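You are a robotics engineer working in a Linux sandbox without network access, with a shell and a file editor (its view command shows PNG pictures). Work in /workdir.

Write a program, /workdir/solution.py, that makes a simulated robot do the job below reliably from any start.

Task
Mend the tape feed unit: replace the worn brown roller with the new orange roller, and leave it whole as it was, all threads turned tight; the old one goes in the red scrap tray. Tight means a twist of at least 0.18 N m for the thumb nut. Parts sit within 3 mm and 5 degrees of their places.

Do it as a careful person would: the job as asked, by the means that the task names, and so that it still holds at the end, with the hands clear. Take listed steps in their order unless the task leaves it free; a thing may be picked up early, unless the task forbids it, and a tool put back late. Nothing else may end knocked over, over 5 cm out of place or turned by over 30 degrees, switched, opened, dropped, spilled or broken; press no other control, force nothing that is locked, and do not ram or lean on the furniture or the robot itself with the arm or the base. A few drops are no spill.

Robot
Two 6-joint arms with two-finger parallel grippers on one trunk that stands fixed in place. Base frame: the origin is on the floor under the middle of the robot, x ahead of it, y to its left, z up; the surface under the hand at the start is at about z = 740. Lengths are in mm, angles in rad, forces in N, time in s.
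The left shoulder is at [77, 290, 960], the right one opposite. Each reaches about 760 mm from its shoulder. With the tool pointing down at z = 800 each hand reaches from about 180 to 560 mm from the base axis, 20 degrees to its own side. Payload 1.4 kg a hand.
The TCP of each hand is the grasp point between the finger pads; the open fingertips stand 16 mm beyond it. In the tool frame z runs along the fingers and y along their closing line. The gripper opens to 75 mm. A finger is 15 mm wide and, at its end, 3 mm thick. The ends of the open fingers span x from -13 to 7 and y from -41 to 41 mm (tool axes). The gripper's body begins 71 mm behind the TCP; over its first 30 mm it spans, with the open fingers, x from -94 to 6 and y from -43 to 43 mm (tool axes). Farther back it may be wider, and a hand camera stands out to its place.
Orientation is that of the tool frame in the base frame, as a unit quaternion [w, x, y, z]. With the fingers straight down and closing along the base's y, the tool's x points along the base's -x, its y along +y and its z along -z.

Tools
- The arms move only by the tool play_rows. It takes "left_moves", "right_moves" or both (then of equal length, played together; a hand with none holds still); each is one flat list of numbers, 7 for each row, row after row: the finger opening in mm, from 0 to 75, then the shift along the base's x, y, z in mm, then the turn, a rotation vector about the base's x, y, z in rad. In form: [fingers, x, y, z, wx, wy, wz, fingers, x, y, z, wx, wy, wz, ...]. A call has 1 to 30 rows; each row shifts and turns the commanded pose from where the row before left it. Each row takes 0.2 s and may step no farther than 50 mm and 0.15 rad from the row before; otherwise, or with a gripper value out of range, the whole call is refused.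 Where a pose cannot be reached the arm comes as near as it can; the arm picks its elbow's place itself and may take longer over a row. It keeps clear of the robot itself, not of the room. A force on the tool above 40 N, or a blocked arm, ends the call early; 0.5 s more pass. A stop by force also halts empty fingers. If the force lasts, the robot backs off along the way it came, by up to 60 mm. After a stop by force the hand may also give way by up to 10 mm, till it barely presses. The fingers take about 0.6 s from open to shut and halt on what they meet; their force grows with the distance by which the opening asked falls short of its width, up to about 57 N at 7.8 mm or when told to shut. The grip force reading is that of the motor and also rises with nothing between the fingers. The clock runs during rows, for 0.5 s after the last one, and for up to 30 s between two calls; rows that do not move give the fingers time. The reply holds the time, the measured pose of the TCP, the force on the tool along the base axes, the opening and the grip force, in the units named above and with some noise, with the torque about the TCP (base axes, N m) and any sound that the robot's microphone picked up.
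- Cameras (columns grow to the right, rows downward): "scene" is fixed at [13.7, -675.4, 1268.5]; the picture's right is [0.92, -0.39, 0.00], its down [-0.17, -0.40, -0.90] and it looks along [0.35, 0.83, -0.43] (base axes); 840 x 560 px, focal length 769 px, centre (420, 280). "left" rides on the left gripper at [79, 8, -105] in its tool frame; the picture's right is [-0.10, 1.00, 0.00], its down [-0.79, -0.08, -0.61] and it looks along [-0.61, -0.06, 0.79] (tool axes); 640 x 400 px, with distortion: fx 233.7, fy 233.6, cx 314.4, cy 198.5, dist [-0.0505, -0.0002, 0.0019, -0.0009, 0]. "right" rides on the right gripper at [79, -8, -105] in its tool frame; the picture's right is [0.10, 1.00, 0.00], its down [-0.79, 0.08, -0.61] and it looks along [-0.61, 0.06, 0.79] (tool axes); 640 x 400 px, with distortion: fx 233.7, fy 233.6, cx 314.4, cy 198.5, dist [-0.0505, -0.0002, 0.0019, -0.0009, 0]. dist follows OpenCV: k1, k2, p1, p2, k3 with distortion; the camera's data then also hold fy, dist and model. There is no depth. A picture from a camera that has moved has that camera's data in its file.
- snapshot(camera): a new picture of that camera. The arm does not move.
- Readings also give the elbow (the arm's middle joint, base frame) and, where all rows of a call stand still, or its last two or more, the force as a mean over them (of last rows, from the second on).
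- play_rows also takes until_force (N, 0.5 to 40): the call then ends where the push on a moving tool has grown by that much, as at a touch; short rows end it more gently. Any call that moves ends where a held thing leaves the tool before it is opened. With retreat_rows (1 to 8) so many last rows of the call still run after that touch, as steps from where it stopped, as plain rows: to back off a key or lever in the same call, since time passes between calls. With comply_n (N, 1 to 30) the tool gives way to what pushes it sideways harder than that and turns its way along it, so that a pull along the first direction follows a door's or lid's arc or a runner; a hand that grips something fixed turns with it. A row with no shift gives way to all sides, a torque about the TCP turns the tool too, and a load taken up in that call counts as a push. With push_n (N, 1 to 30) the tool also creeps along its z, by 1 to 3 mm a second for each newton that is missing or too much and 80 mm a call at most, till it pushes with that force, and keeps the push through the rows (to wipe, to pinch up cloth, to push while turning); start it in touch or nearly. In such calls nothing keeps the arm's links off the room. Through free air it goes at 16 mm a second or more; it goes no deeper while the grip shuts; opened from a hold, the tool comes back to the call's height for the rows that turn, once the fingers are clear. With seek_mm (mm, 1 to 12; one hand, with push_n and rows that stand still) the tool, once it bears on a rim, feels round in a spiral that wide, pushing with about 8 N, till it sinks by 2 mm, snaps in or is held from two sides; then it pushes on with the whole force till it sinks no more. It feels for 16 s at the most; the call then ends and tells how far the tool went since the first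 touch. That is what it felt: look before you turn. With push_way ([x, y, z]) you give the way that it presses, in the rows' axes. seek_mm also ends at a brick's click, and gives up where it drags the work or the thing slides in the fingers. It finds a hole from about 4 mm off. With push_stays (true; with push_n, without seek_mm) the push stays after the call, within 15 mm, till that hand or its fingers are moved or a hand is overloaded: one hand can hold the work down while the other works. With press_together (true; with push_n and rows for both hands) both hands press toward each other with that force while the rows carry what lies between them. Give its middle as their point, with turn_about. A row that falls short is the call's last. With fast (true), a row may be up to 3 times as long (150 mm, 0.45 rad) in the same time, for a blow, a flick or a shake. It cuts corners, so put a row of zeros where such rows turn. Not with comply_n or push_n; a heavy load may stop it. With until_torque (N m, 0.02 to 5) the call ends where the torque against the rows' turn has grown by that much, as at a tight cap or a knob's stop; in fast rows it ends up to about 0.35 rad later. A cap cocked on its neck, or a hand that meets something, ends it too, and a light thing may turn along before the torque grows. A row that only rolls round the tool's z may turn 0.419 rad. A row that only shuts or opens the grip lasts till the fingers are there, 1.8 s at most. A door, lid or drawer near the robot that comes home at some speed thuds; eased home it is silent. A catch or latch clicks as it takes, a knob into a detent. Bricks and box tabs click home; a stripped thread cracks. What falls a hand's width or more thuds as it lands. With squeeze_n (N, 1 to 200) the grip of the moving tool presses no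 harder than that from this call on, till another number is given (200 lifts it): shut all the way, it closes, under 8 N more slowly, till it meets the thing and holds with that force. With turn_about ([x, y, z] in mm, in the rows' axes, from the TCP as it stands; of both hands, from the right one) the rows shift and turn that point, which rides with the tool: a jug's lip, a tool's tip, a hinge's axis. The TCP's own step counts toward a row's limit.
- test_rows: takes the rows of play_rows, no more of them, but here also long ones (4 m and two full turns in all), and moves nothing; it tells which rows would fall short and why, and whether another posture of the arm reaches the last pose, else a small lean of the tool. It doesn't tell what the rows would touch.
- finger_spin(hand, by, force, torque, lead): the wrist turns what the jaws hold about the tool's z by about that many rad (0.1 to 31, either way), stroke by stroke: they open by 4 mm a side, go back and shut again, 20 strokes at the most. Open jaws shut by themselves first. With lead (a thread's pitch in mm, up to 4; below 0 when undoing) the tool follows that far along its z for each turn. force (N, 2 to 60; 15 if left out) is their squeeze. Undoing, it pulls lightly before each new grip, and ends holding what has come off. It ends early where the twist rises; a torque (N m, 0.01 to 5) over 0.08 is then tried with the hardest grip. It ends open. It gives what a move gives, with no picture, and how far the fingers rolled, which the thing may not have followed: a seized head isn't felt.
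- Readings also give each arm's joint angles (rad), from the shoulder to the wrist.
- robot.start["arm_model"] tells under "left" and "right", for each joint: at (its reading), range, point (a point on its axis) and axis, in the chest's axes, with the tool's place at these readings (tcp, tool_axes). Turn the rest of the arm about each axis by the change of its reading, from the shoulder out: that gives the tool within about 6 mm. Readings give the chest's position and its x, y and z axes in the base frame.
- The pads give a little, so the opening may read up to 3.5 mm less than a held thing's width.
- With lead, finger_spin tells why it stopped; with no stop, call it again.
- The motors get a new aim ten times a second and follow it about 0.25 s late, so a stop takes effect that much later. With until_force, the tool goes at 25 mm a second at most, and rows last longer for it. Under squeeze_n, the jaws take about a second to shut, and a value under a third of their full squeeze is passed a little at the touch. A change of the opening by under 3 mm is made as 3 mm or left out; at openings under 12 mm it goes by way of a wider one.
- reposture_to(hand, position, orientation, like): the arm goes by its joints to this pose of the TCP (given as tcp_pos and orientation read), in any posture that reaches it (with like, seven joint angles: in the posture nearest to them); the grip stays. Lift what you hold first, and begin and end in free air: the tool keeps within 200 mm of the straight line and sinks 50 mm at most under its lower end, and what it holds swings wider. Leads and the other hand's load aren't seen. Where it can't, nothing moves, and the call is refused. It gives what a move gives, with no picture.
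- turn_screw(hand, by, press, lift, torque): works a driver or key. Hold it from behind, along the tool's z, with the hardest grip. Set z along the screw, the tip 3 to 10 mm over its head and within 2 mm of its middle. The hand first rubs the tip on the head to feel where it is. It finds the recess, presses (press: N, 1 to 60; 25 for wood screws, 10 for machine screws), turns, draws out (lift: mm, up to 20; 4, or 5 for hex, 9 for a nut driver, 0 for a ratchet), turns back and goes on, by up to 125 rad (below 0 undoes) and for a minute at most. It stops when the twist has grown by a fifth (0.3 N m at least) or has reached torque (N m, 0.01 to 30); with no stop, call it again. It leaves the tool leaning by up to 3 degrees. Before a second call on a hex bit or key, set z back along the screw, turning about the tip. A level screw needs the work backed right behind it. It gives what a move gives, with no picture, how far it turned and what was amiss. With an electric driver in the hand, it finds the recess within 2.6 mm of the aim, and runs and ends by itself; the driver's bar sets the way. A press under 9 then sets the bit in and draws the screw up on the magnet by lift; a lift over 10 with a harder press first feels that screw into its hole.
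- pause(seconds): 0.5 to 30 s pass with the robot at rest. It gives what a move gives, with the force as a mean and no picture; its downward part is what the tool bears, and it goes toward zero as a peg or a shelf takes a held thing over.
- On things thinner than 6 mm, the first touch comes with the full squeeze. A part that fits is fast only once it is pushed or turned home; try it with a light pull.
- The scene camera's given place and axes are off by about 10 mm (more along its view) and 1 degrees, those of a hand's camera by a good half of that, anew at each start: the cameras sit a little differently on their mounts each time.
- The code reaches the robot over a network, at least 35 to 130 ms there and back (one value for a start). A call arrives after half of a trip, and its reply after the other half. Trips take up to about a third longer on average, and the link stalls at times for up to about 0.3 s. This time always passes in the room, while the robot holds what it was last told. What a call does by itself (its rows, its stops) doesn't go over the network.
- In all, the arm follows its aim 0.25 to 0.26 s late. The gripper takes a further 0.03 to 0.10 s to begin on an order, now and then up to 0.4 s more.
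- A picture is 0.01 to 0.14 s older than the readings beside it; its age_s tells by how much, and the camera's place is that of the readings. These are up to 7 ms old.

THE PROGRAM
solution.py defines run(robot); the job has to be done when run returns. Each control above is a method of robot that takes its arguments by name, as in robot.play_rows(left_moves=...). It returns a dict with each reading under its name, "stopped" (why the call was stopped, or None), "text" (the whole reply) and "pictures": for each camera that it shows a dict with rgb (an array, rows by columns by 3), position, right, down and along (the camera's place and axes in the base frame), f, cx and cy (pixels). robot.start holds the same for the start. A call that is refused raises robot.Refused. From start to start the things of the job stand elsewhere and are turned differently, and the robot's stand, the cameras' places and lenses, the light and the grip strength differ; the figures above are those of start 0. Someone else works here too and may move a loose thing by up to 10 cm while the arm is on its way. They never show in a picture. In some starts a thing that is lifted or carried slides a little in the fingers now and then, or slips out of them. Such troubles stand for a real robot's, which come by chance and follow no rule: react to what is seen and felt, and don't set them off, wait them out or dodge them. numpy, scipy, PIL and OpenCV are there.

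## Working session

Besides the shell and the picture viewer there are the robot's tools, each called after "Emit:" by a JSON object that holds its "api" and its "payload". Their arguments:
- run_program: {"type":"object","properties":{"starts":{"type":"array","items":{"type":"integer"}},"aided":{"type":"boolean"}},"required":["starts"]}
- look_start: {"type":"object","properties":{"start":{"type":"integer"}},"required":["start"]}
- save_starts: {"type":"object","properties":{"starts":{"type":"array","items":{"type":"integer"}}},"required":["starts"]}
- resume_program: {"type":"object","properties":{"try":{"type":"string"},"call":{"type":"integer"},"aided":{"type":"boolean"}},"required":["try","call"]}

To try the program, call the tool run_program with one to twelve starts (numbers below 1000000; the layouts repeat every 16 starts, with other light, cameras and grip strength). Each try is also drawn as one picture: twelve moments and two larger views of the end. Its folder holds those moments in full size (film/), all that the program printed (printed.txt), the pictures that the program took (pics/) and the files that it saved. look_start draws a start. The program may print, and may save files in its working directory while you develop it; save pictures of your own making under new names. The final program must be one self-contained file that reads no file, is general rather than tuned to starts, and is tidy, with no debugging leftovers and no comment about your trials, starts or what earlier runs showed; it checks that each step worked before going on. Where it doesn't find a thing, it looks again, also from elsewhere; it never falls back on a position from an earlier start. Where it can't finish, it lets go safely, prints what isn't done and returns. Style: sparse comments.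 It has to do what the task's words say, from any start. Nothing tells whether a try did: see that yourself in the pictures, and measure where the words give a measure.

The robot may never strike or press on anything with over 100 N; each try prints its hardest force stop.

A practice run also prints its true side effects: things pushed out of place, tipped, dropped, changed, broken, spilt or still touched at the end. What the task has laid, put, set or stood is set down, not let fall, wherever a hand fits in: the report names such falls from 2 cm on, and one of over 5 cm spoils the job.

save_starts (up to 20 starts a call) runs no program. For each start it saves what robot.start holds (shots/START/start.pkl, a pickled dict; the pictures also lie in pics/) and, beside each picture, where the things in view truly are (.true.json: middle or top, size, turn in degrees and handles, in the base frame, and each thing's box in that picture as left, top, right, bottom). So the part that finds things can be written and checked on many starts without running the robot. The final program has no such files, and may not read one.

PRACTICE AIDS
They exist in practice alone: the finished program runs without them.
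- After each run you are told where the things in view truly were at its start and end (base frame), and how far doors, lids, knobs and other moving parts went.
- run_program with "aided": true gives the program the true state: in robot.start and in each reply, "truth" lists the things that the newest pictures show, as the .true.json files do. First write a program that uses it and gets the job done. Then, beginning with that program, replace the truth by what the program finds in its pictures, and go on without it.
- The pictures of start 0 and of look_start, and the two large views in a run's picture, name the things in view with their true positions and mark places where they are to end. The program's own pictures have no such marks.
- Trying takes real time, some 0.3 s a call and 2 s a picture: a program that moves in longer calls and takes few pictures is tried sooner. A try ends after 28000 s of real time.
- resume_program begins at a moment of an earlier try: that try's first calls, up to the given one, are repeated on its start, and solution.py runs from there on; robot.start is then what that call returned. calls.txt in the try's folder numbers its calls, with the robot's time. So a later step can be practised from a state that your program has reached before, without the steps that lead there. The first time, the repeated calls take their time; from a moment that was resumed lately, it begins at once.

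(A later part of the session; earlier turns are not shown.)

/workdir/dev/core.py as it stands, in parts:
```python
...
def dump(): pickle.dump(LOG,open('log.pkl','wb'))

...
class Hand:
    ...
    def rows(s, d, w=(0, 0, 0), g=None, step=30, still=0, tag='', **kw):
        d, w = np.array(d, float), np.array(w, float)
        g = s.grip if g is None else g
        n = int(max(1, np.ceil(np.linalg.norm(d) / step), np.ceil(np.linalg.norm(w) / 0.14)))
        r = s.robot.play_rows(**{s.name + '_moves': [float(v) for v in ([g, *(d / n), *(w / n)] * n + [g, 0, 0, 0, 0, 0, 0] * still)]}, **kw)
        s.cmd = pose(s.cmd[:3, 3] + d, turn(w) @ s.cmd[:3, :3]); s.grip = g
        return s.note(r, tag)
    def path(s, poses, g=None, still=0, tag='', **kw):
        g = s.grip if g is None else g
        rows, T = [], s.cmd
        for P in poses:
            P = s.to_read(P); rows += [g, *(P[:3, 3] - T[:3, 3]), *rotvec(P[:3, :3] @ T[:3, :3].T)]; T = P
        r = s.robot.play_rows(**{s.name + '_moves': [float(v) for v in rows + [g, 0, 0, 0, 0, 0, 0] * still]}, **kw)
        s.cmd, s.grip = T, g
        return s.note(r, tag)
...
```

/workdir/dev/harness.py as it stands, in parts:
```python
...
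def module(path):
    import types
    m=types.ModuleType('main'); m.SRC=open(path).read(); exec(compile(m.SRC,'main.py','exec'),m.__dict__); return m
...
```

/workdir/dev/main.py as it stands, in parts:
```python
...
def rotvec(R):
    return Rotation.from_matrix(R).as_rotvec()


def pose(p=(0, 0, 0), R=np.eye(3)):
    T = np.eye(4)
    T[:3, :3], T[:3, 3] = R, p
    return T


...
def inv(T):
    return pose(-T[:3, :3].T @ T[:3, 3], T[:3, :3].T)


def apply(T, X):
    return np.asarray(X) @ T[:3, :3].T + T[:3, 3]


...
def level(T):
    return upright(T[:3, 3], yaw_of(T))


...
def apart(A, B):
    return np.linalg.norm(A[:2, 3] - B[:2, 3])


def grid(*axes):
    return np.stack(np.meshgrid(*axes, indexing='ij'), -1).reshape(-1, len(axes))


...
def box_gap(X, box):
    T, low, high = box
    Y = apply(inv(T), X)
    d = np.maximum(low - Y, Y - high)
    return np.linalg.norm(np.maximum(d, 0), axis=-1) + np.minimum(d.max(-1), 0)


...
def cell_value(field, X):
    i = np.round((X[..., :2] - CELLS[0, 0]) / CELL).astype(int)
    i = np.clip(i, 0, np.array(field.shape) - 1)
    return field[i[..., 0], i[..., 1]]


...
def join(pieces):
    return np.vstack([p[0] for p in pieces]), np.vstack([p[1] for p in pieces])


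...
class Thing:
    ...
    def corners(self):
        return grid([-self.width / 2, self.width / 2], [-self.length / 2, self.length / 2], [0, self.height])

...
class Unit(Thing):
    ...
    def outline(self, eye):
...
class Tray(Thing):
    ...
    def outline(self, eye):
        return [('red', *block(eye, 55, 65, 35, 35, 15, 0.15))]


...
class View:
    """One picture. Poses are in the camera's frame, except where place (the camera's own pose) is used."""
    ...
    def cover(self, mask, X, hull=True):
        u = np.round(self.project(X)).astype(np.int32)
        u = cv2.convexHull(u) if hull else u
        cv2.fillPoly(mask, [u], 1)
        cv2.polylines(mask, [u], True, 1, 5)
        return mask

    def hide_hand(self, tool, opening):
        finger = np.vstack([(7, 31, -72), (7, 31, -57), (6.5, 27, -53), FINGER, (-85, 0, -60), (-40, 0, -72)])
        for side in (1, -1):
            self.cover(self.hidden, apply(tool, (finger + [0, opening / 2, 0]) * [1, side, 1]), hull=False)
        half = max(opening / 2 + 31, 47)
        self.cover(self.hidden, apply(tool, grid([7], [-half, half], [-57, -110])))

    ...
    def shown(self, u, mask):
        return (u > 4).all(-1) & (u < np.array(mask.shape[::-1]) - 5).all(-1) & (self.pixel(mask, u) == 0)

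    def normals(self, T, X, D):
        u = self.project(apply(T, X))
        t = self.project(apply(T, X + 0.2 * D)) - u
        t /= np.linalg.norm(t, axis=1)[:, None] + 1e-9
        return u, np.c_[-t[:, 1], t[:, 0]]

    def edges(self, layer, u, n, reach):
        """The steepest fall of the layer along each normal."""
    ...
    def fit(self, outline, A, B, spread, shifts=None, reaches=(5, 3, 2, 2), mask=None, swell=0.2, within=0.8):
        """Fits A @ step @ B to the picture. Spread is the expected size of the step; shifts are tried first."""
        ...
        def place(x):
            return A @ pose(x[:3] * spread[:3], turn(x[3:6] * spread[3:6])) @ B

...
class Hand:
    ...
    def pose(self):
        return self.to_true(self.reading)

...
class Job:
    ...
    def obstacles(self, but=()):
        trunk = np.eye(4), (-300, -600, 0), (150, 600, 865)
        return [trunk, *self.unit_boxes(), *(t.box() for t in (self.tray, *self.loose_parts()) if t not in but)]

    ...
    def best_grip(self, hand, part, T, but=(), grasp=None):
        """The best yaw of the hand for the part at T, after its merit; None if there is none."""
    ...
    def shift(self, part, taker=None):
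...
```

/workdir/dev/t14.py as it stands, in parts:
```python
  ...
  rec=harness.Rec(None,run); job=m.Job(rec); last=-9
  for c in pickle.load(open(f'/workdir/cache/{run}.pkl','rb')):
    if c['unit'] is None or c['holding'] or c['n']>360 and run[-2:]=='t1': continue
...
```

View /workdir/view/a.png

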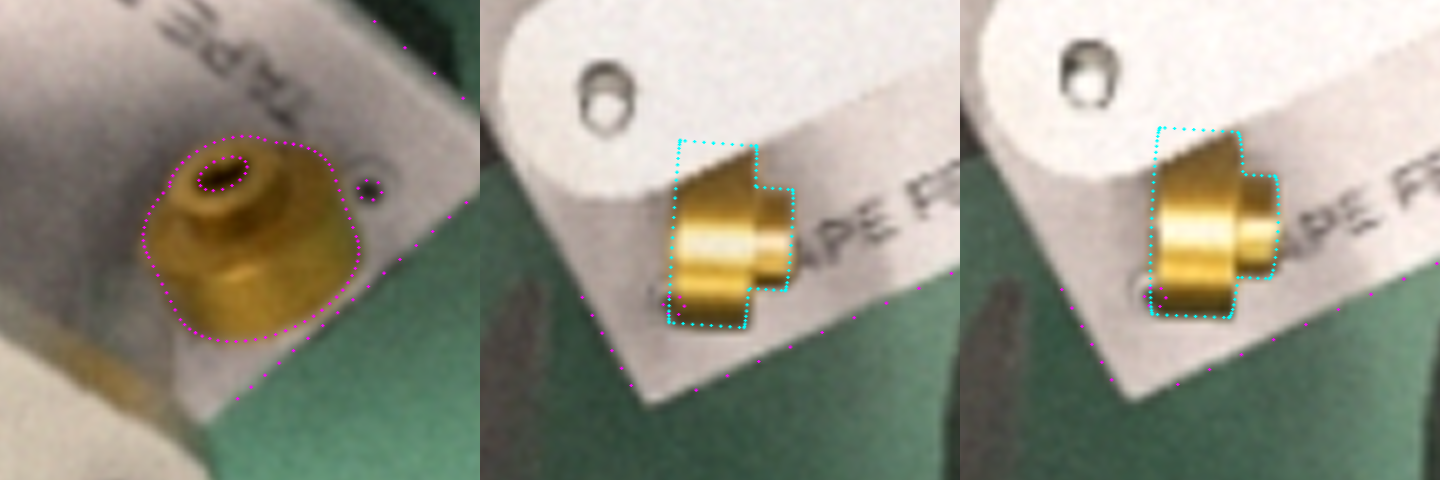

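```bash
cd /workdir && sed -n 243,268p runs/019_start9/printed.txt | cut -c1-190; echo ...; sed -n 330,356p runs/019_start9/printed.txt | cut -c1-230
```

```text
#216 303.0 r move<recover pad [287.9 -43.7 864. ] yaw 89 F [ 0.1 -2.2  0.5] tq 0.02 g 25.7  
#217 305.0 r move<travel pad [ 355.2 -229.5  868.9] yaw 90 F [-4.3 -0.2 -1.3] tq 0.03 g 25.7  
#218 look park<recover brid 0.48(0.41)/0.81 brid 0.69(0.64)/0.84 sighted False shift [ 4.6 -1.9  0.7] [-2.3 -0.5 -0.6] grasp [0. 0. 0.] [ -46.6   -0.  -173.9] load [ -15.5 -192.6   82.6] 179
#219 307.5 r move<set_down pad [ 311.6 -233.2  755.4] yaw 90 F [-0.4  0.2  1.5] tq -0.06 g 25.7  
#220 308.3 r sink<set_down pad [ 312.  -232.9  752.2] yaw 90 F [-0.9  0.6  0.7] tq -0.01 g 25.7  
#221 309.0 r sink<set_down pad [ 310.7 -232.8  748.9] yaw 90 F [-2.6 -0.5  1. ] tq 0.0 g 25.7  
#222 309.8 r sink<set_down pad [ 310.3 -233.2  747.7] yaw 90 F [-4.6 -0.6 10.7] tq 0.0 g 25.7  
#223 310.6 r sink<set_down pad [ 310.  -232.8  747. ] yaw 90 F [-0.8 -1.2 21.1] tq 0.05 g 25.7  
#224 311.3 r sink<set_down pad [ 310.2 -232.8  747.4] yaw 90 F [ 0.9  1.2 11. ] tq -0.03 g 25.7  
#225 313.1 r release<set_down pad [ 304.  -233.1  748.6] yaw 90 F [-2.2  0.3  4.6] tq 0.03 g 40.5  
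#226 314.5 r move<set_down pad [ 302.5 -232.8  862.8] yaw 90 F [ 1.2  0.  -2. ] tq 0.02 g 40.6  
#227 look find<park<recover  sighted False shift [ 4.6 -1.9  0.7] [-2.3 -0.5 -0.6]
     spot bridge True [7] brid 0.98(0.94)/0.77 brid 0.98(0.92)/0.77 brid 0.98(0.85)/0.77 [ -58.2 -196.1  -42.2] err [ 3.8 -2.6 -2.2] tilt 0/0
#228 315.5 r move<travel pad [ 310.3 -231.1  864. ] yaw 90 F [ 4.   0.1 -0.2] tq 0.02 g 40.6  
#229 look find<close_in<pick  sighted False shift [ 4.6 -1.9  0.7] [-2.3 -0.5 -0.6]
     spot bridge True brid 1.00(0.96)/0.76 [ -57.8 -197.1  -41.2] err [ 4.2 -3.6 -1.2] tilt 0/0
#230 316.8 r move<travel pad [ 312.3 -232.9  772. ] yaw 90 F [ 0.1 -0.1  2.3] tq -0.02 g 40.6  
#231 look close_in<pick<fetch  sighted False shift [ 4.6 -1.9  0.7] [-2.3 -0.5 -0.6]
     spot bridge True [7] brid 0.94(0.90)/1.00 brid 0.94(0.88)/1.00 brid 0.94(0.87)/1.00 [ -59.4 -197.6  -40.5] err [ 2.6 -4.1 -0.5] tilt 0/0
#232 318.3 r move<close_in pad [ 311.4 -234.   747.8] yaw 90 F [-2.6  0.9  7.9] tq 0.02 g 40.6  
#233 320.0 r shut<pick pad [ 313.9 -233.8  747.6] yaw 90 F [0.5 0.7 9.8] tq 0.08 g 25.7  
#234 321.8 r move<pick pad [ 313.3 -234.7  864.3] yaw 90 F [ 0.9 -0.3 -3.6] tq -0.03 g 25.7  
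#235 323.7 r move<travel pad [284.1 -37.9 865.6] yaw 90 F [-3.5 -3.3 -0.6] tq 0.05 g 25.7  
#236 look offers<put_on brid 0.69(0.62)/0.84 brid 0.69(0.62)/0.84 unit 0.99(0.98)/0.50 sighted True shift [ 3.9 -1.6  1. ] [-2.1 -0.5 -0.4] grasp [0. 0. 0.] [ -46.6    0.  -173.9] load [-87.
Trying again: the bridge does not show in the fingers.
#237 324.6 r move<recover pad [283.1 -37.3 865.6] yaw 90 F [-1.2 -0.8  1.8] tq -0.01 g 25.7  
...
#291 381.0 r release<set_down pad [ 228.1 -217.2  748.9] yaw 89 F [-2.9 -0.7  7.3] tq 0.02 g 40.5  
#292 382.4 r move<set_down pad [ 228.4 -218.2  862.2] yaw 89 F [-2.6 -0.6 -0.5] tq 0.01 g 40.6  
#293 look find<park<recover  sighted False shift [ 4.3 -2.1  0.6] [-2.3 -0.6 -0.5]
     spot bridge True brid 1.00(0.96)/0.78 [-134.6 -180.6  -40.3] err [ 2.4 -3.1 -0.3] tilt 0/0
#294 383.3 r move<travel pad [ 233.9 -218.1  863.7] yaw 90 F [-0.8  0.1  0.8] tq -0.02 g 40.6  
#295 look find<close_in<pick  sighted False shift [ 4.3 -2.1  0.6] [-2.3 -0.6 -0.5]
     spot bridge True brid 1.00(0.96)/0.77 [-134.  -180.6  -40.9] err [ 3.  -3.1 -0.9] tilt 0/0
#296 384.5 r move<travel pad [ 233.2 -216.   769.5] yaw 90 F [ 0.5 -0.3  3. ] tq 0.08 g 40.6  
#297 look close_in<pick<fetch  sighted False shift [ 4.3 -2.1  0.6] [-2.3 -0.6 -0.5]
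     spot bridge True [7] brid 0.95(0.91)/1.00 brid 0.95(0.89)/1.00 brid 0.95(0.88)/1.00 [-136.1 -179.5  -39.8] err [ 0.9 -2.   0.2] tilt 0/0
#298 386.0 r move<close_in pad [ 231.7 -216.9  747.8] yaw 90 F [-4.4 -1.5 22.4] tq 0.01 g 40.3  
#299 387.8 r shut<pick pad [ 235.9 -217.6  747.5] yaw 90 F [ 0.7  1.4 17.5] tq -0.01 g 25.7  
#300 389.6 r move<pick pad [ 235.7 -219.3  863.1] yaw 89 F [ 0.2  0.  -2.8] tq 0.01 g 7.7 stopped in row 6 (right hand): the held thing left the tool; the commanded pose is now the measured one 
Trying again: the bridge slipped out of the fingers.
#301 390.5 r release<recover pad [ 235.9 -219.2  863.3] yaw 89 F [-0.6  1.2 -0.8] tq 0.0 g 40.6  
#302 391.3 r move<recover pad [ 235.5 -219.   864.8] yaw 89 F [-0.2  0.  -2.1] tq -0.02 g 40.6  
#303 look find<recover  sighted False shift [ 4.3 -2.1  0.6] [-2.3 -0.6 -0.5]
     spot bridge True brid 1.00(0.96)/0.82 [-132.5 -179.9  -39.9] err [ 2.5 -3.4  0.1] tilt 0/0
#304 393.5 r move<travel pad [ 237.7 -217.1  864.8] yaw 90 F [-3.6 -1.1 -1.6] tq -0.04 g 40.6  
#305 look find<close_in<pick  sighted False shift [ 4.3 -2.1  0.6] [-2.3 -0.6 -0.5]
     spot bridge True brid 1.00(0.96)/0.80 [-132.5 -179.8  -39.9] err [ 2.5 -3.3  0.1] tilt 0/0
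#306 394.7 r move<travel pad [ 236.6 -214.3  774.1] yaw 91 F [ 1.2 -0.9  2.8] tq 0.02 g 40.6  
#307 look close_in<pick<fetch  sighted False shift [ 4.3 -2.1  0.6] [-2.3 -0.6 -0.5]
     spot bridge True [7] brid 0.98(0.94)/1.00 brid 0.98(0.92)/1.00 brid 0.98(0.91)/1.00 [-134.6 -178.4  -40.1] err [ 0.4 -1.9 -0.1] tilt 0/0
#308 396.6 r move<close_in pad [ 236.1 -214.9  748.5] yaw 91 F [0.4 0.4 1.9] tq -0.05 g 40.6 stopped in row 4 (right hand): the force on the tool passed its limit at 40 N (the readings are from after the 
Trying again: the right hand met something.
#309 398.7 r move<recover pad [ 236.4 -214.5  864.7] yaw 91 F [ 0.3 -1.  -3.1] tq 0.03 g 40.6  
```

```bash
cd /workdir && sed -n 42,52p runs/019_start10/printed.txt | cut -c1-170; echo ...; sed -n 74,84p runs/019_start10/printed.txt | cut -c1-170; echo ...; sed -n 140,165p runs/019_start10/printed.txt | cut -c1-170; echo ...; sed -n 372,387p runs/019_start10/printed.txt | cut -c1-250; echo 13; sed -n 118,134p runs/019_start13/printed.txt | cut -c1-170
```

```text
#37 89.2 r move<recover pad [ 420.6 -100.1  860.3] yaw -80 F [ 0.7  0.4 -2.8] tq -0.04 g 39.9  
#38 look find<recover unit 1.00(1.00)/0.56 sighted True shift [ 4.8  0.8 -0.2] [-1.5  0.1 -0.6]
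     lift None nut 0.00(0.00)/0.00 
     spot thumb nut False [52] nut 0.77(0.73)/0.30 nut 0.68(0.66)/0.28 nut 0.63(0.62)/0.21  
#39 91.3 r move<travel pad [ 420.5 -100.2  862. ] yaw -80 F [ 0.3  0.1 -2.3] tq 0.03 g 39.9  
#40 94.3 r move<travel pad [419.1 -99.1 919.4] yaw -0 F [ 3.7  2.3 -0.2] tq -0.02 g 39.9  
#41 look find<recover unit 0.98(0.96)/1.00 sighted True shift [-0.4 -0.  -1.7] [-1.2 -0.1 -0.7]
     lift None nut 0.00(0.00)/0.00 
     spot thumb nut False [131] nut 0.48(0.47)/1.00 nut 0.51(0.46)/1.00 nut 0.51(0.43)/1.00  
#42 100.1 r move<travel pad [418.4 -98.6 919.6] yaw 74 F [5.9 2.8 1.1] tq -0.05 g 39.9  
#43 look find<recover unit 0.98(0.95)/0.97 sighted True shift [ 1.   2.2 -0. ] [-2.2  0.5 -0.7]
...
#55 look find<close_in<pick unit 0.99(0.96)/1.00 sighted True shift [ 1.  -0.6 -1.3] [-1.3  0.  -0.7]
     spot thumb nut False [182] nut 0.80(0.72)/1.00 nut 0.79(0.72)/1.00 nut 0.79(0.71)/1.00  
#56 138.5 r move<travel pad [ 310.4 -129.5  968.9] yaw -0 F [-1.2 -1.3 -2.2] tq 0.0 g 39.9  
#57 look find<close_in<pick unit 0.98(0.96)/0.94 sighted True shift [-0.8  1.1 -0.9] [-1.6 -0.4 -0.6]
     spot thumb nut True nut 1.00(0.98)/1.00 [28.1 85.9  0.2] err [ 28.1  24.4 -37.8] tilt 0/0
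#58 141.3 r move<travel pad [447.5  49.7 823.6] yaw 30 F [0.6 1.4 1.5] tq -0.05 g 39.9  
#59 look close_in<pick<shift unit 0.98(0.97)/0.47 sighted True shift [ 2.4 -1.  -2.2] [-2.   0.  -0.9]
     spot thumb nut False [156] nut 0.52(0.50)/1.00 nut 0.51(0.49)/1.00 nut 0.52(0.49)/1.00  
Trying again: the thumb nut does not show from close by.
#60 145.8 r move<recover pad [449.7  47.7 865.5] yaw 30 F [-6.4 -6.3 -2.2] tq -0.01 g 39.9  
#61 149.7 r move<travel pad [ 299.8 -379.4  969. ] yaw -0 F [-2.9  0.4 -2.1] tq -0.04 g 39.9  
...
     spot thumb nut True nut 1.00(0.98)/1.00 [27.8 85.9  0.5] err [ 27.8  24.4 -37.5] tilt 0/0
#100 254.2 r move<travel pad [445.8  48.9 822.7] yaw 30 F [-1.1 -0.5  2.3] tq -0.02 g 39.9  
#101 look close_in<pick<shift unit 0.96(0.95)/0.47 sighted True shift [ 3.6 -1.6 -2. ] [-2.   0.2 -0.9]
     spot thumb nut False [182] nut 0.54(0.52)/1.00 nut 0.55(0.50)/1.00 nut 0.52(0.49)/1.00  
Trying again: the thumb nut does not show from close by.
#102 259.2 r move<recover pad [448.4  46.6 863.3] yaw 30 F [ 4.4  2.8 -0.4] tq 0.01 g 39.9  
#103 263.1 r move<travel pad [ 299.9 -380.3  969.1] yaw -0 F [-1.8 -0.4 -2.2] tq -0.02 g 39.9  
#104 266.1 l move<travel pad [445.7  47.5 865.8] yaw 45 F [-7.   5.2 -1. ] tq -0.08 g 39.9  
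#105 look find<close_in<pick unit 1.00(0.99)/0.44 sighted True shift [ 5.   4.3 -0.6] [ 0.4  2.9 -2.8]
     spot thumb nut False [156] nut 0.64(0.55)/1.00 nut 0.59(0.51)/1.00 nut 0.51(0.50)/1.00  
#106 271.4 l move<travel pad [440.7  50.7 920.3] yaw 1 F [-2.6  1.8 -1.1] tq 0.06 g 39.9  
#107 look find<close_in<pick unit 0.98(0.96)/0.86 sighted True shift [ 3.5  5.9 -3.3] [ 0.5  1.9 -3.2]
     spot thumb nut False [157] nut 0.53(0.52)/1.00 nut 0.51(0.50)/1.00 nut 0.49(0.45)/1.00  
#108 277.6 l move<travel pad [439.2  49.2 921.5] yaw -74 F [-6.3  4.9 -2.5] tq 0.09 g 39.9  
#109 look find<close_in<pick unit 0.93(0.86)/0.99 sighted True shift [2.6 2.3 1.7] [ 0.6  1.  -3.1]
     spot thumb nut False [78] nut 0.81(0.74)/1.00 nut 0.79(0.73)/1.00 nut 0.79(0.72)/1.00  
#110 281.9 l move<travel pad [378.  178.4 920.6] yaw -0 F [ 4.5 -0.5  1. ] tq -0.07 g 39.9  
#111 look find<close_in<pick  sighted False shift [2.6 2.3 1.7] [ 0.6  1.  -3.1]
     spot thumb nut False [182] nut 0.58(0.56)/0.73 nut 0.59(0.56)/1.00 nut 0.54(0.53)/0.66  
#112 288.1 l move<travel pad [378.4 -81.7 921.8] yaw -0 F [-5.3  6.7 -1.4] tq -0.07 g 39.9  
#113 look find<close_in<pick unit 0.99(0.92)/1.00 sighted True shift [ 4.4  3.8 -2.5] [ 1.6  1.9 -3.3]
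     spot thumb nut False [182] nut 0.83(0.76)/1.00 nut 0.81(0.75)/1.00 nut 0.81(0.73)/1.00  
#114 294.0 l move<travel pad [311.6 130.6 968.5] yaw 0 F [ 4.  -1.8  1.5] tq 0.04 g 39.9  
#115 look find<close_in<pick  sighted False shift [ 4.4  3.8 -2.5] [ 1.6  1.9 -3.3]
     spot thumb nut False [182] nut 0.76(0.61)/1.00 nut 0.64(0.61)/1.00 nut 0.61(0.59)/1.00  
#116 299.7 l move<travel pad [300.4 381.  970.8] yaw 0 F [-1.9 -0.9 -1.7] tq 0.02 g 39.9  
...
#293 look find<close_in<pick  sighted False shift [ 4.2  4.  -0.8] [ 0.8  0.6 -3. ]
     spot thumb nut True [26] nut 1.00(0.91)/1.00 nut 0.92(0.85)/1.00 nut 0.85(0.83)/1.00 [  1.6 204.9 -34.2] err [ 13.6   7.4 -10.2] tilt 180/180
#294 557.3 l move<travel pad [299.4 380.8 968.9] yaw 0 F [ 1.2  0.  -2.4] tq 0.04 g 40.2  
#295 561.6 r move<travel pad [418.8 167.9 864.9] yaw 30 F [-3.5 -6.3 -0.2] tq -0.01 g 40.6  
#296 look find<close_in<pick  sighted False shift [ 3.1 -0.1  0.1] [-1.8  0.1 -0.8]
     spot thumb nut True [26] nut 1.00(0.96)/0.69 nut 0.76(0.73)/0.71 nut 0.75(0.71)/0.70 [ -8.1 199.9 -19.8] err [3.9 2.4 4.2] tilt 180/180
#297 563.4 r move<travel pad [411.1 163.4 784.7] yaw 30 F [0.4 0.3 2.3] tq 0.01 g 40.6  
#298 look close_in<pick<shift  sighted False shift [ 3.1 -0.1  0.1] [-1.8  0.1 -0.8]
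     spot thumb nut True [26] nut 0.99(0.97)/1.00 nut 0.56(0.56)/1.00 nut 0.54(0.53)/1.00 [ -9.  204.2 -19.7] err [3.  6.7 4.3] tilt 180/180
#299 565.5 r move<close_in pad [408.7 167.4 756.1] yaw 30 F [-4.4 -6.5  5.2] tq 0.08 g 40.6  
#300 566.9 r shut<pick pad [409.9 168.8 756.9] yaw 30 F [0.2 1.8 1.3] tq 0.04 g 24.5  
#301 568.7 r move<pick pad [408.9 167.9 861.1] yaw 30 F [ 0.8 -0.1 -4.2] tq 0.05 g 24.5  
#302 571.6 r move<travel pad [385.2 144.7 862.2] yaw 76 F [-1.1 -1.3  0.5] tq -0.04 g 24.5  row 11 (row 11: the arm can't take that pose from this posture; short by 2.0 mm and 0.087 rad)
Trying again: the right hand fell short.
#303 572.5 r move<recover pad [384.3 143.9 862.1] yaw 76 F [ 1.3  1.5 -2. ] tq 0.0 g 24.5  
#304 573.4 r move<travel pad [384.2 143.8 861.7] yaw 77 F [ 0.3  0.3 -0.7] tq -0.07 g 24.5  row 1 (row 1: the arm can't take that pose from this posture; short by 1.0 mm and 0.087 rad)
13
#109 look find<park<shift  sighted False shift [-0.8 -2.  -0.1] [-2.3  0.5  2.4]
     spot bridge True brid 1.00(0.96)/0.87 [-94.  179.7 -37.5] err [-7.   5.2  2.5] tilt 0/0
Done: take the bridge off.
#110 196.8 r move<travel pad [461.1 -77.9 863.7] yaw 90 F [ 5.3  3.2 -0.2] tq -0.01 g 45.6  
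#111 look look_at_unit<tell_rollers_apart unit 0.97(0.96)/0.56 sighted True shift [-0.1 -3.9 -1.1] [-2.2  0.5  2.1]
Done: tell which roller is the worn one.
#112 197.8 r move<travel pad [461.  -76.8 864.7] yaw 90 F [-2.6 -1.7 -1.9] tq -0.04 g 45.6  
#113 look look_at_unit<reach_in<pick unit 0.99(0.99)/0.59 sighted True shift [ 0.7 -5.  -1.1] [-2.1  0.6  2. ]
#114 199.0 r move<reach_in pad [460.7 -75.5 813.1] yaw 90 F [-3.8 -2.8  0.6] tq -0.06 g 45.6  
#115 look look_at_unit<reach_in<pick unit 0.99(0.97)/0.45 sighted True shift [ 0.9 -4.5 -0. ] [-2.3  0.7  2.1]
#116 200.3 r move<reach_in pad [461.1 -75.7 792.1] yaw 90 F [ 0.4 -0.3  1.9] tq -0.07 g 45.6  
#117 201.7 r shut<pick pad [462.6 -75.8 791.3] yaw 90 F [5.  3.5 2.7] tq -0.02 g 31.1  
#118 204.1 r pull<pick pad [462.1 -75.6 833.8] yaw 90 F [-1.7 -0.7 -2.6] tq -0.05 g 31.1  
#119 205.0 r move<pick pad [462.5 -75.7 862.3] yaw 90 F [-0.3  1.  -2.5] tq -0.05 g 31.1  
Stopped, because there is no room to put the worn roller down. Not done: put the worn roller in the scrap tray; put the orange roller on; put the bridge back; screw the f
#120 215.4 r move<travel pad [ 402.1 -225.7  864.4] yaw -74 F [ 3.9  1.  -0.9] tq 0.01 g 31.1  
#121 look park<withdraw roll 0.87(0.86)/0.67 unit 0.00(0.00)/0.00 unit 1.00(0.99)/0.40 sighted True shift [-3.1 -0.   0.5] [-1.4  2.2  2.4] grasp [ 0.7 -0.  -1.1] [-0.3 -
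```

```bash
cd /workdir && cat > dev/t20.py <<'E'
import sys,io,contextlib
sys.path.insert(0,'/workdir/dev')
import numpy as np, cv2, harness
with contextlib.redirect_stdout(io.StringIO()):
    rec=harness.go(None,'019_start13',upto=119)
m=rec.m; job=rec.job; L,R=job.hands
print([(p.name,(m.inv(job.unit.pose)@p.pose)[:3,3],p.mounted) for p in job.parts], R.holding)
im=np.clip(job.room*2+128,0,255).astype(np.uint8); im=np.dstack([im]*3); im[job.table]=(im[job.table]*[.7,1,.7]).astype(np.uint8)
P=np.dstack([m.CELLS,np.full(job.table.shape,745)])
for b in job.obstacles()[1:]:
    im[m.box_gap(P,b)<1]=(0,0,255)
cv2.imwrite('view/a.png',cv2.resize(im[::-1,::-1],None,fx=2,fy=2,interpolation=cv2.INTER_NEAREST))
part=job.worn
for dy in range(-150,151,50):
  row=[]
  for dx in (-165,-135,-105):
    T=job.unit.pose@m.pose((dx,dy,-40)); X=m.apply(T,[[0,0,5]])
    g=[job.best_grip(R,part,T,grasp=R.grasp),job.best_grip(L,part,T)]
    row.append(f"{dx},{dy}: room {m.cell_value(job.room,X).min():.0f} gap {min(m.box_gap(X,b).min() for b in job.obstacles([part])):.0f} "+' '.join('-' if a is None else f'{a[0]:.0f}' for a in g))
  print(' | '.join(row))
E
python3 dev/t20.py
```

```text
[('orange roller', array([ -35.3, -344. ,  -46. ]), False), ('worn roller', array([ 0. , 16.5,  0. ]), False), ('bridge', array([-94. , 179.7, -37.5]), False), ('thumb nut', array([-103.6,  -47.6,  -40.8]), False), ('thumb nut', array([-104.2,   43.1,  -40.7]), False)] True
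-165,-150: room 127 gap 106 14 - | -135,-150: room 156 gap 93 14 - | -105,-150: room 182 gap 85 14 -
-165,-100: room 122 gap 65 14 - | -135,-100: room 152 gap 48 14 - | -105,-100: room 182 gap 36 12 -
-165,-50: room 129 gap 45 10 10 | -135,-50: room 158 gap 15 1 -13 | -105,-50: room 187 gap -6 - -
-165,0: room 138 gap 58 14 14 | -135,0: room 168 gap 40 5 8 | -105,0: room 197 gap 27 8 7
-165,50: room 145 gap 45 12 13 | -135,50: room 175 gap 18 -1 2 | -105,50: room 205 gap -6 - -6
-165,100: room 145 gap 58 14 14 | -135,100: room 173 gap 28 9 11 | -105,100: room 203 gap 5 - 2
-165,150: room 135 gap 58 14 14 | -135,150: room 165 gap 28 4 7 | -105,150: room 195 gap -2 - -
```

View /workdir/view/a.png

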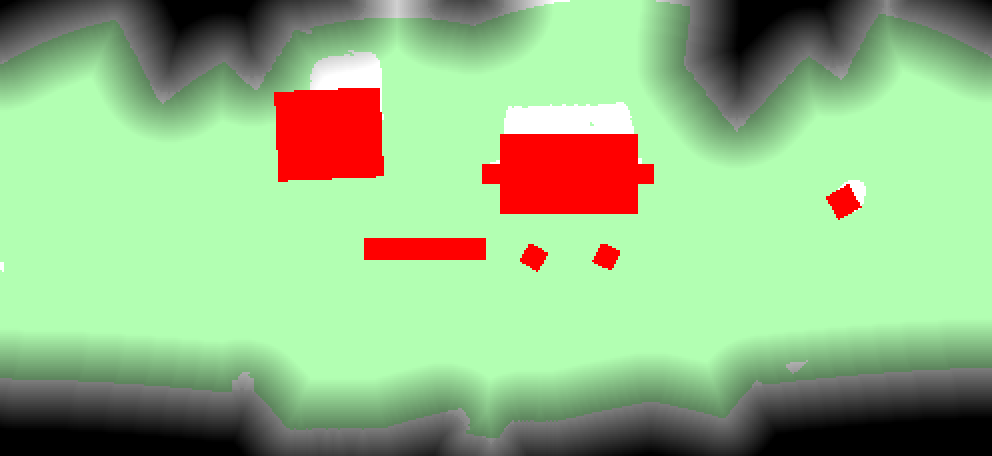

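```bash
cd /workdir && nproc && free -g | head -2 && cat > dev/cache2.py <<'E'
"""cache2.py RUN: stores, for each look, the picture and the state before it"""
import sys,io,contextlib,pickle,copy
sys.path.insert(0,'/workdir/dev')
import numpy as np, harness
run=sys.argv[1]; out=[]
def patch(m,rec):
    look=m.Job.look
    def l(job,h):
        st=dict(hand=h.name,shift=h.shift.copy(),tilt=h.tilt.copy(),holding=h.holding and job.parts.index(h.part),held=h.holding,grasp=None if h.grasp is None else h.grasp.copy())
        st['things']=[{k:copy.deepcopy(getattr(t,k)) for k in('pose','seat','entry','mounted','lost')} for t in (*job.parts,job.unit,job.tray)]
        v=look(job,h)
        if v is not None:
            f=sys._getframe(1); n=[]
            while f and len(n)<3:
                if f.f_code.co_filename.endswith('main.py'): n.append(f.f_code.co_name)
                f=f.f_back
            st.update(n=rec.n,by='<'.join(n),picture=v.picture,tool=h.tool,width=h.width,reading=h.reading.copy(),place=v.place,sighted=v.sighted,truth=rec.last.get('truth'),grasp2=None if h.grasp is None else h.grasp.copy(),shift2=h.shift.copy(),tilt2=h.tilt.copy())
            out.append(st)
        return v
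    m.Job.look=l
with contextlib.redirect_stdout(io.StringIO()):
    rec=harness.go(None,run,patch=patch)
st=dict(rec.start)
pickle.dump((st,out),open(f'/workdir/cache/{run}.pkl','wb')); print(run,len(out),rec.n)
E
export OMP_NUM_THREADS=1 OPENBLAS_NUM_THREADS=1; time (ls runs | grep ^019 | xargs -P $(nproc) -n1 python3 dev/cache2.py); grep -h 'pull<screw_on' -B1 runs/019_start*/printed.txt | grep -o 'pad \[[^]]*\]' | awk '{gsub(/\]/,""); z=$NF; if(NR%2==0) printf "%.1f ", z-p; p=z}'
```

```text
2
               total        used        free      shared  buff/cache   available
Mem:               3           0           3           0           0           3
019_start10 90 320
019_start11 55 326
019_start13 21 134
019_start14 72 367
019_start2 56 327
019_start3 55 324
019_start4 60 335
019_start5 71 371
019_start6 94 354
019_start7 18 113
019_start8 61 340
019_start9 79 355
2.7 2.3 2.9 3.1 2.7 2.5 2.3 2.6 3.0 2.9 2.5 2.9 2.4 2.7 2.7 
real	5m3.666s
user	5m1.638s
sys	0m1.744s
```

```bash
cd /workdir && cat > dev/cv.py <<'E'
"""Rebuilds job/hand/view from the cache."""
import sys,pickle,glob,copy,types
sys.path.insert(0,'/workdir/dev')
import numpy as np, cv2, harness
m=harness.module('/workdir/dev/main.py')
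def runs(pat='019_*'): return sorted(p.split('/')[-1][:-4] for p in glob.glob(f'/workdir/cache/{pat}.pkl'))
def load(run):
    st,L=pickle.load(open(f'/workdir/cache/{run}.pkl','rb'))
    job=m.Job(types.SimpleNamespace(start=st,Refused=KeyError))
    U0=np.array([t['centre'] for t in st['truth'] if t['name']=='bearing bridge'][0])-[0,-.5,34]
    return job,L,U0
def restore(job,s,after=False):
    h=job.hands[s['hand']=='right']; h.tool,h.width,h.reading=s['tool'],s['width'],s['reading']
    h.shift,h.tilt,h.grasp=(s['shift2'],s['tilt2'],s['grasp2']) if after else (s['shift'],s['tilt'],s['grasp'])
    h.holding=s['held']; h.part=job.parts[s['holding']] if s['held'] else None
    for t,d in zip((*job.parts,job.unit,job.tray),s['things']): t.__dict__.update(copy.deepcopy(d))
    v=m.View(s['picture']); v.hide_hand(h.tool,h.width)
    if after:
        if h.holding: v.cover(v.hidden,m.apply(h.tool@h.grasp,h.part.corners()))
        v.place,v.sighted=s['place'],s['sighted']
    return h,v
E
cat > dev/t21.py <<'E'
from cv import *
for run in runs():
    job,L,U0=load(run); rows=[]
    for s in L:
        h,v=restore(job,s,True)
        if job.unit.pose is None or m.apart(h.pose(),job.unit.pose)>175: continue
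        h.shift,h.tilt=s['shift'],s['tilt']
        A,B=h.tool,m.inv(h.pose())@job.unit.pose
        f=v.fit(job.unit.outline,A,B,[4,4,4,.015,.015,.015],reaches=(8,5,3,2,2),swell=.3)
        per=[]
        for layer,X,D in job.unit.outline(m.inv(f.pose)[:3,3]):
            if not len(X): per.append((0,0)); continue
            u,n=v.normals(f.pose,X,D); e,ok=v.edges(layer,u,n,2); sh=v.shown(u,v.hidden)
            per.append(((ok&sh&(np.linalg.norm(e-u,axis=1)<.9)).sum(),sh.sum()))
        rows.append((f.match,f.seen,s['n'],per))
    bad=[r for r in rows if r[0]<.86 and r[1]>.3]
    print(run,len(rows),'low:',len(bad))
    for r in bad[:5]: print('   ',r[2],f'{r[0]:.2f}/{r[1]:.2f}',' '.join(f'{a}/{b}' for a,b in r[3]))
E
cd dev && python3 t21.py
```

```text
019_start10 64 low: 7
    123 0.35/0.98 41/94 0/0 13/56
    125 0.84/1.00 77/78 0/0 44/62
    151 0.85/0.97 90/91 0/0 42/62
    178 0.76/0.74 80/80 10/10 17/42
    181 0.85/0.80 90/91 19/19 21/40
019_start11 46 low: 7
    6 0.43/1.00 58/100 5/19 17/62
    37 0.38/0.91 39/93 6/19 17/41
    116 0.81/0.77 82/82 3/6 30/47
    133 0.74/0.89 18/83 2/12 36/62
    198 0.82/0.70 48/49 9/11 39/55
019_start13 15 low: 1
    79 0.26/0.54 16/52 2/19 3/9
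019_start14 57 low: 5
    84 0.85/0.76 54/57 9/10 27/43
    130 0.82/0.80 68/76 0/0 20/40
    132 0.70/0.66 24/67 0/0 16/40
    244 0.78/0.99 55/91 19/19 49/60
    309 0.77/0.40 42/43 0/0 7/21
019_start2 47 low: 2
    6 0.41/1.00 57/96 0/19 8/40
    265 0.82/0.77 4/53 18/19 34/56
019_start3 45 low: 5
    113 0.82/0.73 79/80 9/10 21/40
    139 0.60/0.69 7/89 16/19 8/22
    141 0.83/0.73 85/85 14/14 15/34
    143 0.83/0.71 83/83 13/13 14/34
    161 0.79/0.67 73/73 1/2 16/39
019_start4 51 low: 3
    160 0.77/0.63 69/69 4/4 11/34
    266 0.86/0.81 62/64 19/19 33/44
    268 0.73/0.70 15/49 11/12 27/55
019_start5 58 low: 10
    52 0.38/0.97 40/104 3/19 23/56
    113 0.56/0.82 15/95 19/19 14/40
    115 0.81/0.72 78/79 1/2 20/40
    148 0.36/0.31 11/30 0/0 4/12
    168 0.54/0.88 45/78 18/19 13/45
019_start6 69 low: 19
    38 0.86/0.59 48/54 19/19 6/12
    55 0.84/0.97 81/92 0/0 46/56
    57 0.83/1.00 70/77 0/0 43/56
    93 0.84/0.70 56/56 6/6 25/38
    143 0.78/0.69 28/59 18/19 32/44
019_start7 15 low: 3
    6 0.25/0.93 36/85 0/19 6/62
    48 0.86/0.92 85/87 19/19 47/55
    53 0.85/0.95 84/85 0/0 43/56
019_start8 49 low: 3
    210 0.84/0.76 35/55 9/10 27/42
    212 0.75/0.35 35/35 0/0 9/25
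    281 0.72/0.55 52/58 0/0 11/28
019_start9 40 low: 14
    52 0.80/0.97 85/92 0/0 41/62
    55 0.82/0.97 86/92 0/0 43/62
    57 0.78/1.00 72/77 0/0 38/62
    60 0.81/0.97 86/92 0/0 41/62
    62 0.79/1.00 73/77 0/0 41/62
```

```bash
cd /workdir/dev && cat > t22.py <<'E'
from cv import *
import collections
res=collections.defaultdict(list)
for run in runs():
    job,L,U0=load(run); br=job.bridge; o0=br.outline
    for s in L:
        if s['held'] and s['holding']==2 and s['by'].startswith('offers'): kind='hand'
        elif not s['held'] and s['by'].startswith('close_in') and s['things'][2]['pose'] is not None and not s['things'][2]['mounted']:
            h,v=restore(job,s,True)
            if m.apart(h.pose(),br.pose)>25: continue
            kind='table'
        else: continue
        h,v=restore(job,s,kind=='table'); r,g,b=np.moveaxis(v.rgb,2,0); row=[]
        v.layers['pale']=2*(r-.6*g); v.layers['pale2']=1.5*(r-.4*g); v.layers['red2']=1.5*(r-g)
        for layer,bloom in (('white',.55),('pale2',.4),('pale',.3),('red2',0)):
            m.BLOOM[layer]=bloom
            o=lambda e:[(layer,*o0(e)[0][1:])]
            if kind=='hand':
                A,B=h.tool@m.pose(h.grasp[:3,3]),m.pose(R=h.grasp[:3,:3])
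                f=v.fit(o,A,B,[4,.5,4,.01,.05,.01]); T=m.inv(h.tool@h.grasp)@f.pose
            else:
                near=np.arange(-9,9.1,1.5)*1.6
                f=v.fit(o,m.inv(v.place)@m.level(br.pose),np.eye(4),[10,10,12,.1,.1,.3],m.grid(near,near,[0]),swell=.35,within=1); T=v.place@f.pose; T=m.pose([0,0,T[2,3]-740])
            row.append(f"{f.match:.2f} {T[1,3]:5.1f} {T[2,3]:5.1f}"+(f" {np.degrees(m.rotvec(T[:3,:3])[0]):4.1f}" if kind=='hand' else ''))
        res[kind].append(f"{run[9:]:>2} {s['n']:3} "+' | '.join(row))
for k in res: print(k); print('\n'.join(res[k]))
E
python3 t22.py
```

```text
table
10 247 1.00   0.0   0.1 | 1.00   0.0   0.1 | 1.00   0.0   0.1 | 0.72   0.0  -0.8
11 166 1.00   0.0  -0.3 | 1.00   0.0  -0.3 | 1.00   0.0  -0.2 | 0.72   0.0  -0.3
14 170 1.00   0.0  -0.1 | 1.00   0.0  -0.2 | 1.00   0.0  -0.2 | 0.59   0.0  -1.0
 2 169 1.00   0.0   1.3 | 1.00   0.0   1.3 | 1.00   0.0   1.3 | 0.72   0.0   1.0
 3 168 1.00   0.0  -1.5 | 1.00   0.0  -1.5 | 1.00   0.0  -1.5 | 0.83   0.0  -1.2
 4 167 1.00   0.0  -1.0 | 1.00   0.0  -1.0 | 1.00   0.0  -1.0 | 0.63   0.0  -1.0
 5 208 1.00   0.0   2.7 | 1.00   0.0   2.7 | 1.00   0.0   2.7 | 0.87   0.0   2.6
 6 177 1.00   0.0   0.3 | 1.00   0.0   0.4 | 1.00   0.0   0.4 | 0.68   0.0  -0.2
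 8 169 0.00   0.0   2.1 | 0.00   0.0   2.1 | 0.00   0.0   2.1 | 0.00   0.0   2.1
 8 176 1.00   0.0   3.5 | 1.00   0.0   3.6 | 1.00   0.0   3.6 | 0.85   0.0   3.7
 9 210 1.00   0.0   3.7 | 1.00   0.0   3.7 | 1.00   0.0   3.7 | 0.80   0.0   3.9
 9 231 0.94   0.0  -0.5 | 1.00   0.0  -0.6 | 1.00   0.0  -0.6 | 0.76   0.0  -1.1
 9 253 0.96   0.0   0.2 | 1.00   0.0   0.2 | 1.00   0.0   0.2 | 0.76   0.0  -0.2
 9 274 1.00   0.0   3.6 | 1.00   0.0   3.6 | 1.00   0.0   3.6 | 0.82   0.0   3.5
 9 297 0.95   0.0   0.2 | 1.00   0.0   0.2 | 1.00   0.0   0.2 | 0.72   0.0  -0.3
 9 307 0.98   0.0  -0.0 | 1.00   0.0  -0.0 | 1.00   0.0  -0.0 | 0.76   0.0  -1.0
 9 313 0.94   0.0   0.1 | 1.00   0.0   0.1 | 1.00   0.0   0.1 | 0.75   0.0  -0.5
 9 335 1.00   0.0   4.4 | 1.00   0.0   4.5 | 1.00   0.0   4.5 | 0.82   0.0   4.3
hand
10 252 0.95   1.4  -1.8 -0.0 | 0.98   1.3  -1.8 -0.0 | 0.98   1.3  -1.8 -0.0 | 0.62   1.5  -1.7  0.1
11 171 1.00   1.7  -2.1 -0.1 | 0.99   1.7  -2.1 -0.1 | 0.98   1.7  -2.0 -0.2 | 0.61   1.4  -1.8 -0.3
14 175 0.84   0.3  -2.0 -1.2 | 0.90   0.4  -2.1 -1.1 | 0.92   0.4  -2.2 -1.1 | 0.62   0.1  -1.9 -1.3
14 197 0.85  -0.2   0.2 -0.1 | 0.86  -0.1   0.1 -0.1 | 0.91  -0.2   0.1 -0.1 | 0.62  -0.7   0.6 -0.3
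 2 174 0.91   1.1  -2.0 -1.3 | 0.93   1.1  -2.0 -1.3 | 0.92   1.0  -1.9 -1.4 | 0.52   0.2  -1.0 -1.6
 3 173 0.95   0.7  -1.8  0.8 | 0.95   0.8  -1.8  0.8 | 0.96   0.8  -1.7  0.9 | 0.72   1.1  -1.5  1.0
 4 172 0.98   2.2  -2.0 -0.7 | 0.99   2.2  -2.0 -0.8 | 1.00   2.2  -2.0 -0.8 | 0.62   1.9  -1.7 -0.9
 5 213 0.93   0.3  -1.8 -0.4 | 0.94   0.3  -1.8 -0.4 | 0.97   0.2  -1.8 -0.5 | 0.73   0.1  -1.7 -0.7
 6 182 0.98  -0.7  -1.1  0.6 | 0.98  -0.7  -1.0  0.6 | 0.98  -0.7  -1.0  0.6 | 0.54  -0.1  -0.5  0.9
 8 182 0.96   1.3  -2.0 -0.2 | 0.96   1.3  -2.0 -0.2 | 0.96   1.3  -2.0 -0.2 | 0.64   0.9  -1.5 -0.5
 9 215 0.69   1.1  -1.9  0.8 | 0.94   1.0  -1.9  0.8 | 0.95   1.1  -1.9  0.9 | 0.56   1.7  -1.0  1.4
 9 236 0.69   0.3  -2.1  1.2 | 0.94   0.3  -2.0  1.3 | 0.96   0.4  -2.0  1.3 | 0.63   0.9  -1.5  1.7
 9 258 0.68  -0.7  -1.9  0.4 | 0.91  -0.7  -2.0  0.4 | 0.92  -0.7  -1.9  0.5 | 0.63  -0.2  -1.4  0.9
 9 279 0.70   0.2  -1.8  0.2 | 0.92   0.1  -1.9  0.1 | 0.93   0.1  -1.8  0.2 | 0.62   0.7  -1.2  0.6
 9 318 0.68  -0.0  -1.9 -0.9 | 0.91   0.0  -1.9 -0.9 | 0.95  -0.1  -1.8 -1.0 | 0.64  -0.6  -1.1 -1.5
 9 340 0.70   0.1  -1.7 -0.1 | 0.93   0.1  -1.7 -0.1 | 0.94   0.0  -1.7 -0.2 | 0.61  -0.4  -1.3 -0.5
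```

```bash
cd /workdir/dev && python3 - <<'E'
import harness, numpy as np
L=harness.load('019_start9')
for n in (223,224,225,226,291,308):
    name,kw,r=L[n]; print(n,{k:(np.round(np.reshape(v,(-1,7)).sum(0),2).tolist() if 'moves' in k else v) for k,v in kw.items()}); print('   ',[l for l in r['text'].split('\n') if not l.startswith(('left','chest','right_j','right_el','right_or'))])
E
```

```text
223 {'right_moves': [0.0, 0.0, 0.0, -3.0, 0.0, 0.0, 0.0]}
    ['time: 310.6', 'right_tcp_pos: [304.3, -229.2, 756.4]', 'right_wrist_force: [-0.8, -1.2, 21.1]', 'right_wrist_torque: [0.04, -0.24, 0.05]', 'right_grip_width: 25.7', 'right_gripper_force: 32.7', "right joints allow a turn about the tool's z of: [3.665, -0.698]"]
224 {'right_moves': [0.0, 0.0, 0.0, 2.61, 0.0, 0.0, 0.0]}
    ['time: 311.3', 'right_tcp_pos: [304.5, -229.2, 756.8]', 'right_wrist_force: [0.9, 1.2, 11.0]', 'right_wrist_torque: [-0.17, -0.19, -0.03]', 'right_grip_width: 25.7', 'right_gripper_force: 33.0', "right joints allow a turn about the tool's z of: [3.665, -0.698]"]
225 {'right_moves': [41.0, 0.0, 0.0, 0.0, 0.0, 0.0, 0.0]}
    ['time: 313.1', 'right_tcp_pos: [298.6, -229.5, 758.0]', 'right_wrist_force: [-2.2, 0.3, 4.6]', 'right_mean force: [-1.51, -0.21, 3.84]', 'right_wrist_torque: [-0.03, -0.11, 0.03]', 'right_grip_width: 40.5', 'right_gripper_force: 0.1', "right joints allow a turn about the tool's z of: [3.665, -0.698]"]
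226 {'right_moves': [164.0, -6.62, -0.9, 119.3, -0.0, 0.03, -0.0]}
    ['time: 314.5', 'right_tcp_pos: [297.0, -229.2, 872.2]', 'right_wrist_force: [1.2, 0.0, -2.0]', 'right_wrist_torque: [-0.01, -0.05, 0.02]', 'right_grip_width: 40.6', 'right_gripper_force: 0.1', "right joints allow a turn about the tool's z of: [3.665, -0.698]"]
291 {'right_moves': [41.0, 0.0, 0.0, 0.0, 0.0, 0.0, 0.0]}
    ['time: 381.0', 'right_tcp_pos: [222.7, -213.6, 758.5]', 'right_wrist_force: [-2.9, -0.7, 7.3]', 'right_mean force: [-2.47, -0.78, 6.96]', 'right_wrist_torque: [-0.04, -0.14, 0.02]', 'right_grip_width: 40.5', 'right_gripper_force: 0.2', "right joints allow a turn about the tool's z of: [0.698, -0.175]", 'stops so far: 2, the hardest at 46 N']
308 {'right_moves': [164.0, -1.62, 0.77, -28.12, 0.0, 0.0, 0.0]}
    ['time: 396.6', 'right_tcp_pos: [230.5, -211.2, 758.1]', 'right_wrist_force: [0.4, 0.4, 1.9]', 'right_wrist_torque: [-0.02, -0.08, -0.05]', 'right_grip_width: 40.6', 'right_gripper_force: 0.0', "right joints allow a turn about the tool's z of: [0.698, -0.175]", 'stops so far: 3, the hardest at 46 N', 'stopped in row 4 (right hand): the force on the tool passed its limit at 40 N (the readings are from after the stop); the commanded pose is now the measured one']
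```

```bash
cd /workdir && python3 - <<'E'
import re,glob,numpy as np
for f in sorted(glob.glob('runs/019_start*/printed.txt'))[:12]:
    prev=None; seq=[]; out=[]
    for l in open(f):
        g=re.match(r'#(\d+) \S+ ([lr]) (\S+) pad \[(.*?)\] yaw \S+ F \[(.*?)\]',l)
        if not g: continue
        z=float(g[4].split()[2]); F=float(g[5].split()[2])
        if g[3]=='sink<set_down':
            if not seq: z0,F0=prev
            seq.append(f"{3*(len(seq)+1)-(z0-z):.1f}/{F-F0:.0f}")
        elif seq: out.append(' '.join(seq[:-1])); seq=[]
        prev=z,F
    print(f[14:17],' | '.join(out[:4]))
E
grep -h "stops so far\|hardest" runs/019_start*/printed.txt | head -3
```

```text
10/ -0.3/1 -0.8/-1 1.2/5 3.6/10 | -0.2/-0 -0.2/0 0.2/0 2.4/6 4.6/10
11/ -0.2/1 -0.2/1 -0.4/-0 -0.4/4 2.1/13 4.3/24 | -0.3/-1 -0.3/-1 -1.1/-1 0.3/-2 1.7/8 4.2/14 | -0.1/-0 0.2/-1 0.5/-2 0.8/4 3.3/13 5.5/26 | 0.5/4 2.9/10 5.4/14
13/ -1.1/2 -1.2/1 -0.9/2 0.3/4 2.1/14 4.6/21 | 0.3/-2 0.0/-2 0.0/-2 0.6/0 2.8/6 5.0/11 | 0.0/-0 0.2/1 2.8/5 4.6/10 | 0.0/-2 0.1/-1 0.2/-2 0.4/-0 2.8/7 5.2/13
14/ -0.1/-0 0.0/0 -0.3/-1 -1.0/1 1.6/6 3.7/12 | 0.0/-0 0.4/0 -0.1/-1 0.6/4 3.1/10 5.3/16 | -1.3/-1 -0.2/-0 -0.9/-1 0.5/2 2.8/6 5.1/11 | -0.1/0 -0.2/-2 -1.0/-2 0.2/2 2.7/7 4.9/12
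2/p -0.2/0 0.0/0 -0.6/-0 1.4/4 3.4/9 6.0/15 | 0.3/-0 0.8/-1 0.3/-0 2.2/10 4.8/18 | -0.4/-3 -0.1/-0 1.9/14 4.1/25 | 1.1/-0 0.6/-0 0.8/-1 0.8/-1 3.1/5 5.2/12
3/p 0.0/-0 0.0/-1 -0.3/1 2.1/15 4.1/27 | 0.3/-0 -0.6/-1 0.0/0 1.0/4 3.4/13 5.9/20 | 0.5/4 2.8/8 5.3/12 | 0.3/1 0.7/0 0.4/1 1.2/4 3.4/10 6.0/15
4/p -0.5/-0 0.3/-0 0.1/1 -0.7/2 1.8/8 3.8/18 | -0.1/1 -0.3/0 -0.6/1 -0.1/6 2.4/13 4.4/22 | -0.5/-0 -1.1/-1 -0.8/1 1.4/14 3.3/25 4.3/28 | 0.0/-0 -0.2/-0 0.3/2 2.8/8 5.0/12
5/p -0.4/1 -0.1/-0 -0.5/-0 -0.3/3 2.0/12 4.4/23 | -1.1/-1 -0.9/-2 -0.6/0 0.3/3 2.4/13 5.0/20 | 0.0/2 2.2/5 4.4/10 | 0.0/1 -0.4/0 -0.3/-0 -0.7/3 1.7/6 4.0/14
6/p 0.1/-1 -0.2/-1 -0.4/-2 0.0/0 2.1/4 4.2/12 | 0.1/-1 -0.5/-0 -0.5/-0 0.8/2 2.8/8 5.3/12 | 0.2/-1 0.1/-1 0.6/-0 1.8/4 4.0/9
7/p -0.2/-0 0.4/-0 0.2/-0 0.2/0 2.1/7 4.7/14
8/p -0.9/0 0.0/1 -0.8/1 -0.5/3 2.0/13 4.5/22 | -0.4/-1 -1.0/1 -0.7/0 -0.5/1 2.1/4 4.3/12 | -1.6/0 -1.2/0 -2.2/-1 -0.2/3 2.3/8 5.1/9 | -0.2/0 -0.7/-0 -0.9/0 -0.7/1 0.6/3 3.0/7 5.6/13
9/p 0.0/1 0.6/0 1.6/0 3.4/4 5.2/20 | -0.2/1 -0.6/0 -0.7/1 -0.5/4 1.9/12 4.4/19 | 0.4/-2 -0.4/-0 0.3/2 2.9/14 5.3/24 | -0.1/0 0.9/0 0.1/-1 2.3/4 4.6/10
```

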